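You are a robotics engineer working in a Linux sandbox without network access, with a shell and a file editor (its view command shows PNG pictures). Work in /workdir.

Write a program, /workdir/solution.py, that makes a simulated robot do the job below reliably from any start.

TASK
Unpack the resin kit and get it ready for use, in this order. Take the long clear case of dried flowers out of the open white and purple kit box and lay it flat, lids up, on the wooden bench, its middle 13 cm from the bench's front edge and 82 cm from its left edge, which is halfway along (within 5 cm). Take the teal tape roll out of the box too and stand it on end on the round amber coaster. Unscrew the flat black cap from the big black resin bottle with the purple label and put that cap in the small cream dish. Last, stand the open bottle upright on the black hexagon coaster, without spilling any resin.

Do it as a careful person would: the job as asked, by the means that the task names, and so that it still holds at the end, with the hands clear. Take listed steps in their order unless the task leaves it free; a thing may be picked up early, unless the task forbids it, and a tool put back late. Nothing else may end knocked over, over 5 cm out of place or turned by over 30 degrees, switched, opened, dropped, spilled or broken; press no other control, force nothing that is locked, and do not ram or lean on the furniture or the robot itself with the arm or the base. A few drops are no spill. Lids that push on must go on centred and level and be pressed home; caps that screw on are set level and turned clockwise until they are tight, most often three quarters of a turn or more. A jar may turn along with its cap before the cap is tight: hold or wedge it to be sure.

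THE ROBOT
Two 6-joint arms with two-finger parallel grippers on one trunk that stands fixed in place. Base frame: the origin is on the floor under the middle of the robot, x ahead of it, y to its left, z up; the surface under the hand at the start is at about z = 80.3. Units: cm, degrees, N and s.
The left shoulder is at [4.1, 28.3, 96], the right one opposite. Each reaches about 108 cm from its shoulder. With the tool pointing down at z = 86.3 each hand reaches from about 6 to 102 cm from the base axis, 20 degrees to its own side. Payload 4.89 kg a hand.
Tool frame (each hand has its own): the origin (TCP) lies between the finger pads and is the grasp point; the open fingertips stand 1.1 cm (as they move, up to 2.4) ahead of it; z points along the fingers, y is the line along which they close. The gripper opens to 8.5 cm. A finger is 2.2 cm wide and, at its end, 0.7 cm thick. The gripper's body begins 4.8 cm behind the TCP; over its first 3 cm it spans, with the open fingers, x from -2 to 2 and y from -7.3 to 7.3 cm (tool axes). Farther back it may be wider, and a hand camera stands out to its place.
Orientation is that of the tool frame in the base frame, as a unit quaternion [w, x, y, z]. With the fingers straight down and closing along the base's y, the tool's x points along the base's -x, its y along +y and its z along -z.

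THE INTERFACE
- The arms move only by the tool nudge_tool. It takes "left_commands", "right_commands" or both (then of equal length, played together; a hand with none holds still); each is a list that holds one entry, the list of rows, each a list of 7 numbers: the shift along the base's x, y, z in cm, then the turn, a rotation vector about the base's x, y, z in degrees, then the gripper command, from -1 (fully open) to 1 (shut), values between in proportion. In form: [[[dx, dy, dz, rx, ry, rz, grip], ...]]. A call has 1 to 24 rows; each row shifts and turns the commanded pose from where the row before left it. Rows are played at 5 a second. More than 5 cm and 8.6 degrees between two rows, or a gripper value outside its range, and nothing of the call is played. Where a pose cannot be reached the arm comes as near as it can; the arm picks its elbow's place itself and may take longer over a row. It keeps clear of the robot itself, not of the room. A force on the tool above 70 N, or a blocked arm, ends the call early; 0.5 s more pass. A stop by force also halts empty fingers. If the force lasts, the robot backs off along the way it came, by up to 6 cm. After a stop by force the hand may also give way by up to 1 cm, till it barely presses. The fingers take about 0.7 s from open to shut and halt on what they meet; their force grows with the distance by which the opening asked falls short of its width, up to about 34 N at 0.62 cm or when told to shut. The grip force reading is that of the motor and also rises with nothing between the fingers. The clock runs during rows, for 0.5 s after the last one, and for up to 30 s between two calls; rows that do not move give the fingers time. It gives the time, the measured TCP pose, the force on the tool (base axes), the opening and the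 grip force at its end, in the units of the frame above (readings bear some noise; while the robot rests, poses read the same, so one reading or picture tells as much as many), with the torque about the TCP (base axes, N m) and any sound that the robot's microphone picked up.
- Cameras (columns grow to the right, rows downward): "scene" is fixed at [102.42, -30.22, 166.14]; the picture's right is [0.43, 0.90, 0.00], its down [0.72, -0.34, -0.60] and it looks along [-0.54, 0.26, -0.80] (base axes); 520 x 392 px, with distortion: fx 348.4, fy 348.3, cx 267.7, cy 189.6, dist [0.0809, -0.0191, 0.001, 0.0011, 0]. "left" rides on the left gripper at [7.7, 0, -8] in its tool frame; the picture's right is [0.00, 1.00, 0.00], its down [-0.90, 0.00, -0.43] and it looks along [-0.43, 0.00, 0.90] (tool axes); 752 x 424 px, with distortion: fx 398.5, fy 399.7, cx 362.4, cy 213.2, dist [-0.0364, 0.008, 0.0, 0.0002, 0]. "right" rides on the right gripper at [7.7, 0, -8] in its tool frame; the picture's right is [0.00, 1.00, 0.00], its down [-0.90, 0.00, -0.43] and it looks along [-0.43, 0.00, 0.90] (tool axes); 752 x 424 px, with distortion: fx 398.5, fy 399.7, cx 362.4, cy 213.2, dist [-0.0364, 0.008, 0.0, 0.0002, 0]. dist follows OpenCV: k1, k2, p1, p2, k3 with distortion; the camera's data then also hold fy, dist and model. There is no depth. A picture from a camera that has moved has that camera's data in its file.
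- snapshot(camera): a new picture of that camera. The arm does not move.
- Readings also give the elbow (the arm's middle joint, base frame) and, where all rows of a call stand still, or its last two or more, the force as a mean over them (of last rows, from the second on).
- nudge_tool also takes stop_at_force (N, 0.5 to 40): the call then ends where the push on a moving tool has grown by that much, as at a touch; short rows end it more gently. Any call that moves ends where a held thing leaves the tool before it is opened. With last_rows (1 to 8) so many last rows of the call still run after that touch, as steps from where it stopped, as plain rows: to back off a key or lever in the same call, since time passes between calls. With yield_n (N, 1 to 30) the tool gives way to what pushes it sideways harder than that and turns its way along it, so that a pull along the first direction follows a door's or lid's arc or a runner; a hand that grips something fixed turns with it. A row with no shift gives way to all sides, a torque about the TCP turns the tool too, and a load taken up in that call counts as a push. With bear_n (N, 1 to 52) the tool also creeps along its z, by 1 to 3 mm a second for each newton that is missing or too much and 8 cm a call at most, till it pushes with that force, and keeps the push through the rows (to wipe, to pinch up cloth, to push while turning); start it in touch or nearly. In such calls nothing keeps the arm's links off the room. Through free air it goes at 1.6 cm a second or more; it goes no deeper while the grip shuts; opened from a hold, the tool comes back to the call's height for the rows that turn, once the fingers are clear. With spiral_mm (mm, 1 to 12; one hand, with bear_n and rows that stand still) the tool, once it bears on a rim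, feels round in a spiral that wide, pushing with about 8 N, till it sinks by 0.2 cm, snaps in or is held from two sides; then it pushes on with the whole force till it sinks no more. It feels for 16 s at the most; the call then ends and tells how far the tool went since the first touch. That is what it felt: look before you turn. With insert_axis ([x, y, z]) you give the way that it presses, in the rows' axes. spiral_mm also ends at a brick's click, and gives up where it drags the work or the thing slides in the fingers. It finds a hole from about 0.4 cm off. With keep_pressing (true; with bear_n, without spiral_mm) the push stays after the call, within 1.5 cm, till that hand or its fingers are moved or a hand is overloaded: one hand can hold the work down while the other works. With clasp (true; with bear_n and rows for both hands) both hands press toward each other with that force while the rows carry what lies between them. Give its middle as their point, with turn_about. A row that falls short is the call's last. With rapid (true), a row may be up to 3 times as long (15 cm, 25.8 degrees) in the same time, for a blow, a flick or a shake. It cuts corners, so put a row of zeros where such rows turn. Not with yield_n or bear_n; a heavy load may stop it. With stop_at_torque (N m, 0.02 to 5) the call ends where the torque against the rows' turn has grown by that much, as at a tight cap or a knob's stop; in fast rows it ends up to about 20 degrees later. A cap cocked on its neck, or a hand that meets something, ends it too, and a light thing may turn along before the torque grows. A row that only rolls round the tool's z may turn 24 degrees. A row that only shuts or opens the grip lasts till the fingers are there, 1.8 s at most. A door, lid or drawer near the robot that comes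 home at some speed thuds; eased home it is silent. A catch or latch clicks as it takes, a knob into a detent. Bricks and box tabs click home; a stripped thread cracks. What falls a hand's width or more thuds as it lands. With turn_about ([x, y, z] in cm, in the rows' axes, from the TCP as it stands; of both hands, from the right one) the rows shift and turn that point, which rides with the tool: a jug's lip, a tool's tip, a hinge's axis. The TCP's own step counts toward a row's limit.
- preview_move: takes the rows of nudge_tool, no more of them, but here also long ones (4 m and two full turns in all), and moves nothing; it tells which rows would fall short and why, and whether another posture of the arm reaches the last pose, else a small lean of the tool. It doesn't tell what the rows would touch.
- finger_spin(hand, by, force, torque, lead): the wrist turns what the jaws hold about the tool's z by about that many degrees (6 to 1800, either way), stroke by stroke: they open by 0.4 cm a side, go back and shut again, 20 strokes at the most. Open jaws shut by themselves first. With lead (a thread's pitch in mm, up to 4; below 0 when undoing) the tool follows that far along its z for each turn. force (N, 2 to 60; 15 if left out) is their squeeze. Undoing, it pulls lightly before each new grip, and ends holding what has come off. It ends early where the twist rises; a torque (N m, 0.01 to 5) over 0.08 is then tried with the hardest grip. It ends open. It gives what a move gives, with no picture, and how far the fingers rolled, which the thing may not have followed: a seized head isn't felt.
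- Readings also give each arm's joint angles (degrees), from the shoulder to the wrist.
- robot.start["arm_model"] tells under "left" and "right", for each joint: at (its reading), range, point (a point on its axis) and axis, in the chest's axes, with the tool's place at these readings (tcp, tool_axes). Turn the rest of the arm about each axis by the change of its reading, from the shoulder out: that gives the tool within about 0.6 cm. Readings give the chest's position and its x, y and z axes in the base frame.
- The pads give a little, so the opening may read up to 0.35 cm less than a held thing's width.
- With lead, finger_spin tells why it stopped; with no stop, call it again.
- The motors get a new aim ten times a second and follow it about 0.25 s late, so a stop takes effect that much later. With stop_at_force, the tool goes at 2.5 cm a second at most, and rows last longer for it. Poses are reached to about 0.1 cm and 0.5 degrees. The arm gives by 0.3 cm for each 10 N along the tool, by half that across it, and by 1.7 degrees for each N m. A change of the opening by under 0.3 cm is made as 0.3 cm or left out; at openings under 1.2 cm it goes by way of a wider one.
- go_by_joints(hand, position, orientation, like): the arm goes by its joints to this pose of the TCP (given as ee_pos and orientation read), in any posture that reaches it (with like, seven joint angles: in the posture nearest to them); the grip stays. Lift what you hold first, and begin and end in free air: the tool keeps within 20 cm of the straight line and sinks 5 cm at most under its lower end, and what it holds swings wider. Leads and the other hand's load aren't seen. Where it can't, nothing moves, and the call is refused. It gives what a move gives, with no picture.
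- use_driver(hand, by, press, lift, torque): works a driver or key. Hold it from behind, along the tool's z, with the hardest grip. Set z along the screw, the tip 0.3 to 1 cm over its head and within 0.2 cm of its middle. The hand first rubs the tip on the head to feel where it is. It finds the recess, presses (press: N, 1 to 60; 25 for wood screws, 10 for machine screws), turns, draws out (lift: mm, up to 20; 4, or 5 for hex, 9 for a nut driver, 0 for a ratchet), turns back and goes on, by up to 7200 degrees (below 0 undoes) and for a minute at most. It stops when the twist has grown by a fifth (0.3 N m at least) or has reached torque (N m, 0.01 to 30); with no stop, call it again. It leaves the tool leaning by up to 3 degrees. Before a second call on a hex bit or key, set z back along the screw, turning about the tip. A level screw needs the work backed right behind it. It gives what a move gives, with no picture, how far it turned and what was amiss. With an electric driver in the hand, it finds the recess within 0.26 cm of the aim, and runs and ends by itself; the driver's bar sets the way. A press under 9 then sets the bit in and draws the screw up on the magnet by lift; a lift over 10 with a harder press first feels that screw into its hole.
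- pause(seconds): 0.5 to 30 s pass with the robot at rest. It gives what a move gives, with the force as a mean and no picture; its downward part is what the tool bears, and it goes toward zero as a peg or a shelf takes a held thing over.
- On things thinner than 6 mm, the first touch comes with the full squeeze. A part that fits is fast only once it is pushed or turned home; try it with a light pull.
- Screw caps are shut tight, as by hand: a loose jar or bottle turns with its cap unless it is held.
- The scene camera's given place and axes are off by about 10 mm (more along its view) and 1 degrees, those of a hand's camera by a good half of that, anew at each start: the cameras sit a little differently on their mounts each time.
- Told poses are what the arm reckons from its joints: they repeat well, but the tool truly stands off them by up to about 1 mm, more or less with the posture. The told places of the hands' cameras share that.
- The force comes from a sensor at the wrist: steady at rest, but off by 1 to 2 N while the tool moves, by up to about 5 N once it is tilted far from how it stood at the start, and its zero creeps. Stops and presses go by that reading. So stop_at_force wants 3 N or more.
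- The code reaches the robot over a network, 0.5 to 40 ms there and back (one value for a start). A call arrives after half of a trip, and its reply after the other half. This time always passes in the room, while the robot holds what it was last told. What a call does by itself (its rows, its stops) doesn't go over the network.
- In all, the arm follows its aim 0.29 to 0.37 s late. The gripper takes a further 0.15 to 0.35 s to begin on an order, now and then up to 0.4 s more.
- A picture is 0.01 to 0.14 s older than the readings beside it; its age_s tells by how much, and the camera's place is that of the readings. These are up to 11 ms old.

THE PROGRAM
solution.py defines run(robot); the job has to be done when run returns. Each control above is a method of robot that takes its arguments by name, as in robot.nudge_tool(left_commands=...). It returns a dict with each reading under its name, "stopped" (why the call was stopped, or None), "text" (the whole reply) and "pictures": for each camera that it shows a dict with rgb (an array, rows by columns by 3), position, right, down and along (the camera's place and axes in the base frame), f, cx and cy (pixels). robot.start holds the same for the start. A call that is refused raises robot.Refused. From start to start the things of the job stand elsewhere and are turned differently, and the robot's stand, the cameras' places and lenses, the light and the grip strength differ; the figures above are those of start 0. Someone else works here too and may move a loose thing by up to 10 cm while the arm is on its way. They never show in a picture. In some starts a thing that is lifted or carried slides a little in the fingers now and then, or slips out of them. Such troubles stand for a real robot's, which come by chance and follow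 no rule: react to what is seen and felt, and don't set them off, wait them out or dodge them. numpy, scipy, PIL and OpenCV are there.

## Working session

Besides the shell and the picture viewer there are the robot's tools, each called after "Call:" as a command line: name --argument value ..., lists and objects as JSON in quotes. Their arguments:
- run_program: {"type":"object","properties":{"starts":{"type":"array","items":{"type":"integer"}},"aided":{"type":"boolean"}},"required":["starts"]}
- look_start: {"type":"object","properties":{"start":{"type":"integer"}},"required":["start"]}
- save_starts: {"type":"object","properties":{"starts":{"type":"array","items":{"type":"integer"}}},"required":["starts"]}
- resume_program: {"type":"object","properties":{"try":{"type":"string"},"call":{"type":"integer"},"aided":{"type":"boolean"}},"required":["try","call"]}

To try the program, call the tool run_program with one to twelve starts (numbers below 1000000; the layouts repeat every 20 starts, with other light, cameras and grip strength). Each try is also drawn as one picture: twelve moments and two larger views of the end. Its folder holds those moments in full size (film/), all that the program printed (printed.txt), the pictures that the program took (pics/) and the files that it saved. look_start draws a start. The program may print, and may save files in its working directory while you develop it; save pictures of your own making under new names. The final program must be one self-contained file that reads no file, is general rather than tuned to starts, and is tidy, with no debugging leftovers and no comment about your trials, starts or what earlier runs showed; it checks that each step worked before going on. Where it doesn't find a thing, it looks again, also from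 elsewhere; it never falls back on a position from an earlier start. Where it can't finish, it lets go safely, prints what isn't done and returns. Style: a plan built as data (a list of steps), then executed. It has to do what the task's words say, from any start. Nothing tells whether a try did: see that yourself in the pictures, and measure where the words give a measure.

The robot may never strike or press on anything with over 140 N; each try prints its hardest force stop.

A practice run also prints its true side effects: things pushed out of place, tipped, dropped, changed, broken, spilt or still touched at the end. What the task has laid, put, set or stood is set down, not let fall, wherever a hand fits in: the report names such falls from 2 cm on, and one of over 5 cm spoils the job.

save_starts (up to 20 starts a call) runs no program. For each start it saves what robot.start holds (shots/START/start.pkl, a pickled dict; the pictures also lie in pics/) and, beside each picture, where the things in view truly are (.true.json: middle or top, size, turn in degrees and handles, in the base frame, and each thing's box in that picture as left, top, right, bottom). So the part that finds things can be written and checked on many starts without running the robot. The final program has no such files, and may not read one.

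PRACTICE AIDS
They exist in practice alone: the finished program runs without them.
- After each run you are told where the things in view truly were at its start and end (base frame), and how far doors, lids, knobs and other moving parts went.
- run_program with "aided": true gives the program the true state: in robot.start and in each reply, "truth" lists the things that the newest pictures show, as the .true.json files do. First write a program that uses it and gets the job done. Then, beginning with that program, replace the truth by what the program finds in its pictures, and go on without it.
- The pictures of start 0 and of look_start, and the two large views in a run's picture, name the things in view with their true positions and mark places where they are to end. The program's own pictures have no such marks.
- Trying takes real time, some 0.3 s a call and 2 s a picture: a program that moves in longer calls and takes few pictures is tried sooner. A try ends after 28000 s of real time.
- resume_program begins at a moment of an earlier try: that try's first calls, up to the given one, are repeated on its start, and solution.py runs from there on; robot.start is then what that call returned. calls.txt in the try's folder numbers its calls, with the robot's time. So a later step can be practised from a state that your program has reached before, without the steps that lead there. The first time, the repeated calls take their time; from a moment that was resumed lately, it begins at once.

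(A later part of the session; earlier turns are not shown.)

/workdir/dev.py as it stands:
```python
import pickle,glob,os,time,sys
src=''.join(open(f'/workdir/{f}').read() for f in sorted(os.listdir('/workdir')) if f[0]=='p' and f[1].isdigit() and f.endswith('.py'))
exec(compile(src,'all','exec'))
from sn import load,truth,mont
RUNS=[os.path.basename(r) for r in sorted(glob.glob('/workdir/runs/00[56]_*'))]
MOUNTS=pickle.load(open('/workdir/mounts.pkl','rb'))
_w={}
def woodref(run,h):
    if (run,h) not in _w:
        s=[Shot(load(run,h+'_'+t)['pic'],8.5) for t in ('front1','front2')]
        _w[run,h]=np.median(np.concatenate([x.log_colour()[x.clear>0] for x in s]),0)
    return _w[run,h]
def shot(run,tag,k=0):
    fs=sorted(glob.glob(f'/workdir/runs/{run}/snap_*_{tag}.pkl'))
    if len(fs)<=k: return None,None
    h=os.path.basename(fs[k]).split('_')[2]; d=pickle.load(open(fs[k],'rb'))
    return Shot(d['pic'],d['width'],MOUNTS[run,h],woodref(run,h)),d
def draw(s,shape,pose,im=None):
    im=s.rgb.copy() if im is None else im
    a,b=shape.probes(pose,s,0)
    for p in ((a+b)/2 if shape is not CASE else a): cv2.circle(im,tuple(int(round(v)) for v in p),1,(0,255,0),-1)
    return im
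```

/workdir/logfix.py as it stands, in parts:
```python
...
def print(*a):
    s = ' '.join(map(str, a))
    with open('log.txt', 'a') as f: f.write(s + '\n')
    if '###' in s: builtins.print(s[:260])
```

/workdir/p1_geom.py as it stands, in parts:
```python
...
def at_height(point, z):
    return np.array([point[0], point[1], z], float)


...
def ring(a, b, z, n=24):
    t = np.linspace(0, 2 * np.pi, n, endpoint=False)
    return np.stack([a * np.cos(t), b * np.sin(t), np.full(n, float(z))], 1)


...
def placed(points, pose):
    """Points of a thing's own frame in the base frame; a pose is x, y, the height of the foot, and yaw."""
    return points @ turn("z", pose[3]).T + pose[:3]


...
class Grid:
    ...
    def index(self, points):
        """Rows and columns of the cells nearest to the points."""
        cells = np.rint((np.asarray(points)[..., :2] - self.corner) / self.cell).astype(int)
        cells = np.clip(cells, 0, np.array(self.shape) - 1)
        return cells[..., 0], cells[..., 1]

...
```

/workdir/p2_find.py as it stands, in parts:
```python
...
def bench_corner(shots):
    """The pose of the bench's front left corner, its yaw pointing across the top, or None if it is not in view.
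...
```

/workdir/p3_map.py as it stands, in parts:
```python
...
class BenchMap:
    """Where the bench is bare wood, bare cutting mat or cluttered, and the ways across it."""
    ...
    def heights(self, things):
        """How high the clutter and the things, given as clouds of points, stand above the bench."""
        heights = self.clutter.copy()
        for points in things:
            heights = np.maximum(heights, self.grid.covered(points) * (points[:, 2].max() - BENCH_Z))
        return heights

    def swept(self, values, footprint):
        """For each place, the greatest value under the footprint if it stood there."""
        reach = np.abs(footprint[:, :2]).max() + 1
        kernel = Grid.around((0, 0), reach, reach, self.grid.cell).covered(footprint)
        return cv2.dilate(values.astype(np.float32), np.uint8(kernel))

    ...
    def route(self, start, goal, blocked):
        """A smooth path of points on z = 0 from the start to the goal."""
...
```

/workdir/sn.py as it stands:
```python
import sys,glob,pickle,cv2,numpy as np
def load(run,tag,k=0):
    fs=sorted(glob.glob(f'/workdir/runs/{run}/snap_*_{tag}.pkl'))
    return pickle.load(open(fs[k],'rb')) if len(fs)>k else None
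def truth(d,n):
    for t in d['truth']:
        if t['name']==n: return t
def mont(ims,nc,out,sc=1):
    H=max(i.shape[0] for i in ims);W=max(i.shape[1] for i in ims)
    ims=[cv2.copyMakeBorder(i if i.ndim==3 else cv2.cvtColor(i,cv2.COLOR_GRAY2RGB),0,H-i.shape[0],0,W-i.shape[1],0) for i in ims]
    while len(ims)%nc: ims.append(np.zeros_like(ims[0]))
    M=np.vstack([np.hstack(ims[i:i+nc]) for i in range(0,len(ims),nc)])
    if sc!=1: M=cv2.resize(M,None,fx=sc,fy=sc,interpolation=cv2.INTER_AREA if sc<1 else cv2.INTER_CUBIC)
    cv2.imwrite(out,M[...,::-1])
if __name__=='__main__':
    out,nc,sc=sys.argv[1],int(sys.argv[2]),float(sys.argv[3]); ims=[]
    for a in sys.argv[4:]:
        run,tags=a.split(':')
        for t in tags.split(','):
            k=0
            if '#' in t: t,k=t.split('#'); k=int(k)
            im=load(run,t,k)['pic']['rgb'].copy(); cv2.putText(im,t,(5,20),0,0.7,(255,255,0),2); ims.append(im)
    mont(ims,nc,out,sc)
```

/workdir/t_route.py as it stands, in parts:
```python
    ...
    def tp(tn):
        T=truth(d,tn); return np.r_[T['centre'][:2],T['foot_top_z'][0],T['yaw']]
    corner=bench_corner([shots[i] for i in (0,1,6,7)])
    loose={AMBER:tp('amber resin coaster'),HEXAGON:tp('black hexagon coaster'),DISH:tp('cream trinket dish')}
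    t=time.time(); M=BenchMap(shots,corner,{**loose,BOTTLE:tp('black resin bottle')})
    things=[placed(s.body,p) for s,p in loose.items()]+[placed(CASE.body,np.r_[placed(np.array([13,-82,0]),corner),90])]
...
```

View /workdir/view/a.png

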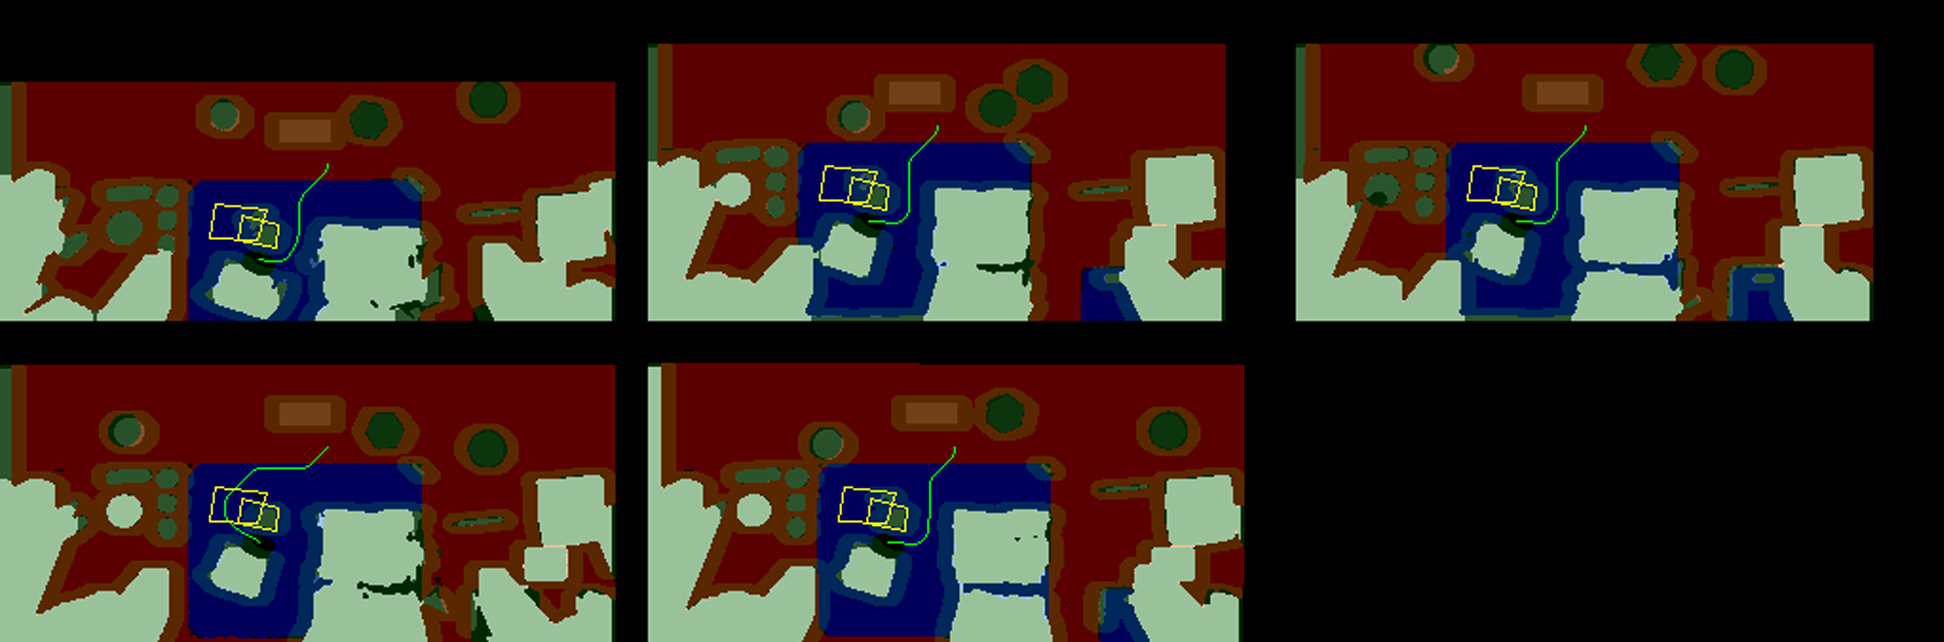

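```bash
cd /workdir; cut -c1-190 runs/006_start3/log.txt | sed -n '20,175p' | grep -v TRUE | awk 'NR%1==0' | cut -c1-150 | sed -n '1,140p'
```

```text
  37.5 jaws   l p=[45.02, 39.85, 111.99] F=[-0.3, -0.1, 0.1] Tz=0.0 w=8.51   
  41.4 move   l p=[67.52, 0.36, 102.34] F=[-0.4, -0.3, 0.0] Tz=0.01 w=8.51   
  45.2 move   l p=[71.53, 0.26, 96.88] F=[-0.3, -0.3, 0.8] Tz=0.02 w=8.51   
  46.8 jaws   l p=[71.47, 0.2, 96.88] F=[-0.1, -0.2, 0.3] Tz=0.01 w=7.24   
  47.9 move   l p=[74.66, 0.26, 90.05] F=[0.0, 0.0, 0.6] Tz=-0.01 w=7.24   
  49.7 move   l p=[74.59, 0.38, 87.42] F=[0.1, -0.4, 0.9] Tz=0.01 w=7.24   
  51.3 jaws   l p=[74.54, 0.34, 87.46] F=[-0.2, -0.2, 0.7] Tz=0.0 w=5.32   
  52.7 move   l p=[74.55, 0.32, 90.47] F=[0.0, -0.4, -0.8] Tz=-0.02 w=5.32 rel=[-0.0, 0.0, 1.6] yaw=-90.0 tilt=0  
  54.9 move   l p=[62.68, 0.32, 90.48] F=[0.7, -0.3, 0.3] Tz=-0.01 w=5.32 rel=[-0.1, 0.0, 1.6] yaw=-90.0 tilt=0  
  56.3 move   l p=[61.55, 0.3, 84.99] F=[0.3, -0.3, 0.7] Tz=0.0 w=5.32 rel=[-0.1, -0.1, 1.6] yaw=-90.0 tilt=0  
  60.1 move   l p=[43.5, -15.07, 85.05] F=[0.3, 0.0, 0.3] Tz=-0.01 w=5.28 rel=[-0.0, -0.0, 1.3] yaw=-90.0 tilt=5  
  63.0 move   l p=[43.6, -15.02, 82.09] F=[0.0, -0.1, 1.2] Tz=0.02 w=5.28 rel=[-0.1, -0.1, 1.4] yaw=-90.0 tilt=4 stopped in row 12 (left hand): TOUCH 
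  65.0 jaws   l p=[43.54, -14.95, 82.1] F=[0.2, -0.2, 0.4] Tz=0.0 w=6.99 rel=[-0.1, -0.0, 1.4] yaw=-90.0 tilt=4  
  66.4 move   l p=[43.56, -14.98, 96.12] F=[0.1, -0.4, -0.2] Tz=0.01 w=6.99   
  70.2 move   l p=[45.02, 40.09, 111.96] F=[-0.2, -0.8, -0.1] Tz=-0.01 w=6.99   
== do_tape
  71.8 jaws   l p=[44.99, 40.08, 111.97] F=[-0.5, -0.8, 0.2] Tz=-0.01 w=8.51   
  74.6 move   l p=[69.87, 10.01, 101.55] F=[-0.4, -0.1, 0.3] Tz=0.01 w=8.51   
  77.6 move   l p=[73.0, 11.05, 97.2] F=[-0.3, -0.5, 0.4] Tz=-0.01 w=8.51   
  79.5 jaws   l p=[73.0, 11.05, 97.2] F=[-0.5, -0.7, 0.4] Tz=0.0 w=6.99   
  80.6 move   l p=[77.02, 9.96, 90.49] F=[0.1, -0.6, -0.2] Tz=0.0 w=6.99   
  82.8 move   l p=[77.01, 9.96, 86.44] F=[0.3, 0.0, 0.7] Tz=0.01 w=6.99   
  84.7 jaws   l p=[77.02, 9.98, 86.44] F=[-0.3, -0.3, 0.2] Tz=-0.01 w=4.52   
  86.5 move   l p=[76.97, 9.98, 91.48] F=[-0.3, -0.3, -0.7] Tz=-0.01 w=4.52 rel=[0.0, 0.0, 1.2] yaw=-90.0 tilt=0  
  88.9 move   l p=[64.01, 10.04, 91.48] F=[0.3, 0.0, 0.3] Tz=0.01 w=4.52 rel=[0.1, -0.0, 1.2] yaw=-90.0 tilt=0  
  90.3 move   l p=[63.04, 9.93, 86.01] F=[-0.5, 0.0, 0.2] Tz=0.0 w=4.52 rel=[0.1, -0.0, 1.2] yaw=-90.0 tilt=0  
  95.5 move   l p=[48.79, 40.56, 85.98] F=[-0.1, -0.5, -0.1] Tz=0.01 w=4.52 rel=[0.0, 0.0, 1.2] yaw=-90.0 tilt=0  
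  97.1 move   l p=[48.69, 46.63, 85.51] F=[-0.7, -0.9, 0.3] Tz=0.01 w=4.52 rel=[-0.0, 0.0, 1.2] yaw=-90.0 tilt=0  
  97.9 move   l p=[48.69, 46.62, 85.52] F=[-0.2, -1.0, 0.2] Tz=0.0 w=4.52 rel=[-0.0, 0.0, 1.2] yaw=-90.0 tilt=0  
  99.7 move   l p=[48.68, 46.6, 84.25] F=[-0.2, -0.5, 0.9] Tz=0.02 w=4.52 rel=[-0.0, 0.0, 1.1] yaw=-90.0 tilt=0 stopped in row 6 (left hand): TOUCH ["
 101.3 jaws   l p=[48.68, 46.6, 84.25] F=[-0.3, -0.4, 0.8] Tz=0.01 w=6.99 rel=[-0.0, 0.0, 1.1] yaw=-90.0 tilt=0  
 102.7 move   l p=[48.65, 46.57, 98.21] F=[-0.5, -0.1, -0.3] Tz=-0.01 w=6.99   
 105.7 move   l p=[45.1, 39.97, 112.01] F=[0.0, -0.1, -0.1] Tz=-0.02 w=6.99   
== do_bring
 106.9 jaws   r p=[45.01, -44.96, 111.94] F=[-0.5, -0.1, -0.4] Tz=0.01 w=8.51   
 107.9 move   r p=[44.99, -44.98, 103.98] F=[-0.5, -0.1, -0.1] Tz=0.01 w=8.51   
 111.0 move   r p=[69.01, -24.59, 106.65] F=[-1.0, -0.7, -0.3] Tz=0.03 w=8.51   
 114.1 move   r p=[78.26, -27.02, 101.02] F=[-0.8, -0.1, -0.3] Tz=0.02 w=8.51   
 116.6 jaws   r p=[78.34, -26.97, 100.99] F=[-0.4, -0.2, -0.1] Tz=0.02 w=6.99   
 117.6 move   r p=[78.1, -27.0, 96.08] F=[-0.5, -0.3, 0.4] Tz=0.0 w=6.99   
 121.2 move   r p=[78.23, -26.99, 88.5] F=[-0.2, -0.3, -0.4] Tz=0.01 w=6.99   
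 123.0 jaws   r p=[78.22, -27.0, 88.52] F=[-0.4, -0.1, -0.3] Tz=0.0 w=3.72   
 124.2 move   r p=[78.21, -27.01, 90.26] F=[-0.6, 0.4, -2.4] Tz=0.0 w=3.72 rel=[-0.0, -0.1, 2.6] yaw=-105.0 tilt=0  
 129.0 move   r p=[52.64, -8.95, 90.22] F=[-0.3, -0.5, -2.6] Tz=0.01 w=3.72 rel=[-0.1, -0.1, 2.5] yaw=-95.0 tilt=1  
 131.2 move   r p=[52.63, -8.92, 88.28] F=[-1.0, -0.3, -1.5] Tz=0.0 w=3.72 rel=[-0.0, -0.1, 2.6] yaw=-95.0 tilt=1 stopped in row 9 (right hand): TOUCH
 133.0 jaws   r p=[52.63, -8.93, 88.28] F=[-0.5, -0.3, -0.2] Tz=0.01 w=7.05 rel=[-0.0, -0.1, 2.6] yaw=-95.0 tilt=1  
 134.4 move   r p=[52.63, -8.92, 101.23] F=[-0.4, 0.1, -0.6] Tz=0.0 w=7.05   
== do_cap
 135.6 jaws   l p=[45.07, 39.96, 112.05] F=[0.0, -0.2, -0.2] Tz=-0.01 w=6.99   
 139.0 move   l p=[53.58, 3.38, 93.73] F=[-2.0, -1.1, 1.4] Tz=0.18 w=6.99   
 140.1 move   l p=[53.18, -1.94, 89.17] F=[-2.0, -1.0, 1.5] Tz=0.19 w=6.99   
 143.5 move   l p=[52.8, -7.29, 84.65] F=[-2.0, -1.0, 2.0] Tz=0.2 w=6.99   
 145.3 jaws   l p=[52.79, -7.29, 84.68] F=[-2.3, -1.2, 2.6] Tz=0.22 w=3.76   
 147.1 jaws   r p=[52.61, -8.92, 101.27] F=[-0.7, -0.2, -0.3] Tz=0.0 w=4.41   
 149.1 move   r p=[52.65, -8.91, 96.05] F=[0.0, -0.2, -0.2] Tz=0.01 w=4.41   
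 151.1 move   r p=[52.58, -8.97, 92.61] F=[-0.6, 0.2, 0.0] Tz=0.0 w=4.41   
 152.9 jaws   r p=[52.56, -8.94, 92.62] F=[-1.0, 0.6, 2.6] Tz=0.02 w=2.79   
 156.1 turn   r p=[52.58, -8.91, 92.73] F=[-0.4, 0.0, 0.0] Tz=0.0 w=2.79   
 157.9 jaws   r p=[52.58, -8.91, 92.73] F=[-0.7, 0.0, -0.3] Tz=0.0 w=4.01   
 159.5 back   r p=[52.59, -8.9, 92.69] F=[-0.6, 0.1, -0.4] Tz=0.01 w=4.01   
 161.3 jaws   r p=[52.58, -8.89, 92.71] F=[-1.0, 0.2, -0.2] Tz=0.0 w=2.79   
 164.5 turn   r p=[52.56, -8.91, 92.8] F=[-0.5, -0.5, -0.2] Tz=0.0 w=2.79   
 166.1 jaws   r p=[52.56, -8.9, 92.81] F=[-0.8, -0.2, -0.6] Tz=0.01 w=4.01   
 167.7 back   r p=[52.56, -8.9, 92.83] F=[-0.8, -0.4, -0.2] Tz=0.0 w=4.01   
 169.3 jaws   r p=[52.56, -8.9, 92.83] F=[-0.6, -0.3, -0.5] Tz=0.0 w=2.79   
 172.5 turn   r p=[52.58, -8.92, 92.92] F=[-0.1, -0.1, -0.3] Tz=0.0 w=2.79   
 173.9 pull   r p=[52.57, -8.92, 92.93] F=[-0.4, -0.4, -2.6] Tz=0.01 w=2.79 rel=[0.0, -0.0, 1.5] yaw=-125.0 tilt=0 stopped in row 4 (right hand): TOUC
 174.7 move   r p=[52.57, -8.93, 92.93] F=[-0.2, -0.5, -2.4] Tz=0.01 w=2.79   
 176.3 jaws   r p=[52.57, -8.93, 92.93] F=[-0.2, -0.5, -0.7] Tz=0.02 w=4.01   
 177.9 back   r p=[52.57, -8.92, 92.94] F=[-0.5, 0.0, -0.4] Tz=0.01 w=4.01   
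 179.5 jaws   r p=[52.57, -8.92, 92.94] F=[-1.2, 0.4, -0.1] Tz=0.01 w=2.75   
 182.7 turn   r p=[52.59, -8.89, 93.04] F=[-0.8, 0.1, -0.4] Tz=-0.01 w=2.75   
 184.5 pull   r p=[52.58, -8.95, 93.82] F=[-0.3, -0.2, -1.1] Tz=-0.01 w=2.75 rel=[-0.0, -0.1, 1.5] yaw=-15.0 tilt=0  
 185.9 move   r p=[52.59, -8.93, 95.86] F=[-0.2, -0.5, -0.7] Tz=0.01 w=2.75 rel=[-0.0, -0.0, 1.6] yaw=-15.0 tilt=0  
 187.9 move   r p=[51.78, -17.95, 95.83] F=[-0.3, 0.2, -0.1] Tz=0.01 w=2.75 rel=[0.0, -0.0, 1.5] yaw=-70.0 tilt=1  
 192.3 move   r p=[57.29, -42.77, 86.55] F=[-0.9, 0.4, -0.3] Tz=0.01 w=2.75 rel=[-0.1, -0.0, 1.6] yaw=-155.0 tilt=0  
 193.7 move   r p=[52.2, -42.79, 84.98] F=[0.0, -0.3, -0.1] Tz=0.0 w=2.75 rel=[-0.0, -0.0, 1.6] yaw=-155.0 tilt=0  
 194.5 move   r p=[52.22, -42.78, 84.98] F=[-0.4, 0.1, -0.4] Tz=0.01 w=2.75 rel=[-0.1, -0.0, 1.6] yaw=-155.0 tilt=0  
 196.8 move   r p=[52.22, -42.8, 83.04] F=[0.0, 0.0, 0.2] Tz=0.01 w=2.75 rel=[-0.1, -0.0, 1.5] yaw=-155.0 tilt=0 stopped in row 9 (right hand): TOUCH 
 198.4 jaws   r p=[52.21, -42.8, 83.07] F=[-0.2, 0.1, 1.3] Tz=0.01 w=3.65 rel=[-0.1, -0.0, 1.6] yaw=-155.0 tilt=0  
 199.8 move   r p=[52.2, -42.79, 97.05] F=[0.1, -0.1, -1.0] Tz=0.01 w=3.69   
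 201.5 jaws   l p=[52.78, -7.3, 84.68] F=[-1.4, -1.1, 2.1] Tz=0.13 w=6.99   
 203.7 move   l p=[53.61, 3.33, 93.7] F=[-1.9, -1.5, 1.2] Tz=0.17 w=6.99   
 207.1 move   l p=[44.96, 39.98, 112.02] F=[0.0, -0.1, -0.2] Tz=0.01 w=6.99   
== do_stand
 208.9 jaws   r p=[52.21, -42.77, 97.01] F=[-1.0, 0.1, -0.5] Tz=0.01 w=8.51   
 209.9 move   r p=[52.23, -42.83, 103.99] F=[-0.1, -0.3, -0.7] Tz=-0.01 w=8.51   
 212.4 move   r p=[43.19, -8.06, 106.66] F=[-1.0, -0.4, -0.7] Tz=0.02 w=8.51   
 215.4 move   r p=[52.61, -8.92, 101.02] F=[-0.7, 0.1, -0.4] Tz=0.01 w=8.51   
 217.1 jaws   r p=[52.61, -8.92, 101.02] F=[-0.6, 0.1, -0.4] Tz=0.02 w=7.05   
 218.1 move   r p=[52.6, -8.9, 95.97] F=[-0.2, -0.3, -0.1] Tz=0.02 w=7.05   
 221.8 move   r p=[52.6, -8.89, 88.28] F=[-0.6, -0.1, -0.1] Tz=0.02 w=7.05   
 223.6 jaws   r p=[52.59, -8.9, 88.26] F=[-0.6, -0.5, 0.1] Tz=0.01 w=3.76   
 224.8 move   r p=[52.58, -8.89, 90.2] F=[-0.6, -0.6, -2.9] Tz=-0.01 w=3.76 rel=[0.0, -0.0, 2.6] yaw=-95.0 tilt=0  
 228.0 move   r p=[44.2, 3.82, 89.79] F=[0.1, 0.2, -2.3] Tz=-0.01 w=3.76 rel=[-0.0, -0.1, 2.6] yaw=-95.0 tilt=0  
 228.8 move   r p=[44.36, 3.76, 89.81] F=[-0.1, -0.2, -2.2] Tz=0.01 w=3.76 rel=[-0.1, -0.0, 2.5] yaw=-95.0 tilt=0  
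 230.4 move   r p=[44.34, 3.79, 88.86] F=[0.0, -0.3, -2.2] Tz=0.01 w=3.76 rel=[-0.0, -0.1, 2.6] yaw=-95.0 tilt=0 stopped in row 6 (right hand): TOUCH 
 232.2 jaws   r p=[44.35, 3.79, 88.86] F=[-0.1, 0.1, -0.2] Tz=0.01 w=6.99 rel=[-0.0, -0.0, 2.6] yaw=-95.0 tilt=0  
 233.6 move   r p=[44.39, 3.77, 101.84] F=[-0.3, -0.2, -0.2] Tz=0.0 w=6.99   
 237.0 move   r p=[45.0, -44.98, 111.99] F=[-0.3, 0.0, -0.7] Tz=0.01 w=6.99   
```

```bash
cd /workdir; cat > t_route2.py <<'E'
from dev import *
import dev
data=[]
for run in RUNS:
    sd=[shot(run,h+'_'+t) for h in ('left','right') for t in ('front1','front2','back','cal1','cal2','cal3')]; shots=[s for s,d in sd]; d=sd[-1][1]
    def tp(tn):
        T=truth(d,tn); return np.r_[T['centre'][:2],T['foot_top_z'][0],T['yaw']]
    corner=bench_corner([shots[i] for i in (0,1,6,7)])
    loose={AMBER:tp('amber resin coaster'),HEXAGON:tp('black hexagon coaster'),DISH:tp('cream trinket dish')}
    b=tp('black resin bottle'); M=BenchMap(shots,corner,{**loose,BOTTLE:b})
    H=M.heights([]); below=M.swept(H,placed(ring(4.2,2.2,0),[0,0,0,75]))
    start=b; goal=placed(np.array([22,-88,0]),corner)
    out=[]
    for k,dec,kin in ((10,1.5,10),(4,1.5,4),(3,1.5,2),(2,2,2)):
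        def ways_from(self, start, blocked):
            room = np.minimum(self.room(blocked), self.margin - 3)
            cost = (1 + k * np.exp(-np.maximum(room, 0) / dec) + kin * np.maximum(-room, 0)).ravel()
            cells = np.arange(cost.size).reshape(self.grid.shape)
            links = [(cells[:-1], cells[1:], 1.0), (cells[:, :-1], cells[:, 1:], 1.0),(cells[:-1, :-1], cells[1:, 1:], 1.41), (cells[:-1, 1:], cells[1:, :-1], 1.41)]
            a, b, length = (np.concatenate([np.broadcast_to(link[k], link[0].shape).ravel() for link in links]) for k in range(3))
            graph = coo_matrix((length * self.grid.cell * (cost[a] + cost[b]) / 2, (a, b)), (cost.size, cost.size))
            costs, previous = dijkstra(graph, False, cells[self.grid.index(start)], return_predecessors=True)
            return costs.reshape(self.grid.shape), previous
        BenchMap.ways_from=ways_from
        p=M.route(start,goal,below>0)-at_height(b,0)
        m=(p[:,0]<-3)&(p[:,0]>-12)
        out.append('%5.1f..%5.1f'%(p[m,1].min(),p[m,1].max()))
    print(run,' | '.join(out))
E
python3 t_route2.py
```

```text
005_start1  10.1.. 10.5 |  10.1.. 10.5 |  10.1.. 10.5 |  10.1.. 10.5
005_start7 -12.0.. -4.5 | -11.0.. -4.5 | -10.5.. -4.5 |   9.1.. 10.0
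006_start10  10.1.. 10.5 |  10.1.. 10.5 |  10.1.. 10.5 |  10.1.. 10.5
006_start2  -9.0.. -5.0 |  -8.0.. -5.0 |  -7.5.. -5.0 |  -7.0.. -4.5
006_start3  10.5.. 11.0 |  10.4.. 10.5 |  10.3.. 10.5 |  10.3.. 10.5
006_start4  -9.5.. -4.5 |  -8.5.. -4.5 |  -8.0.. -4.5 |  -7.5.. -4.5
006_start5 -11.0.. -4.5 |  10.4.. 10.5 |  10.4.. 10.5 |  10.3.. 10.5
006_start6 -12.0.. -5.0 |  10.1.. 10.5 |  10.1.. 10.5 |  10.1.. 10.5
006_start8  10.1.. 10.5 |  10.1.. 10.5 |  10.1.. 10.5 |  10.1.. 10.5
006_start9  10.1.. 10.5 |  10.1.. 10.5 |  10.1.. 10.5 |  10.1.. 10.5
```

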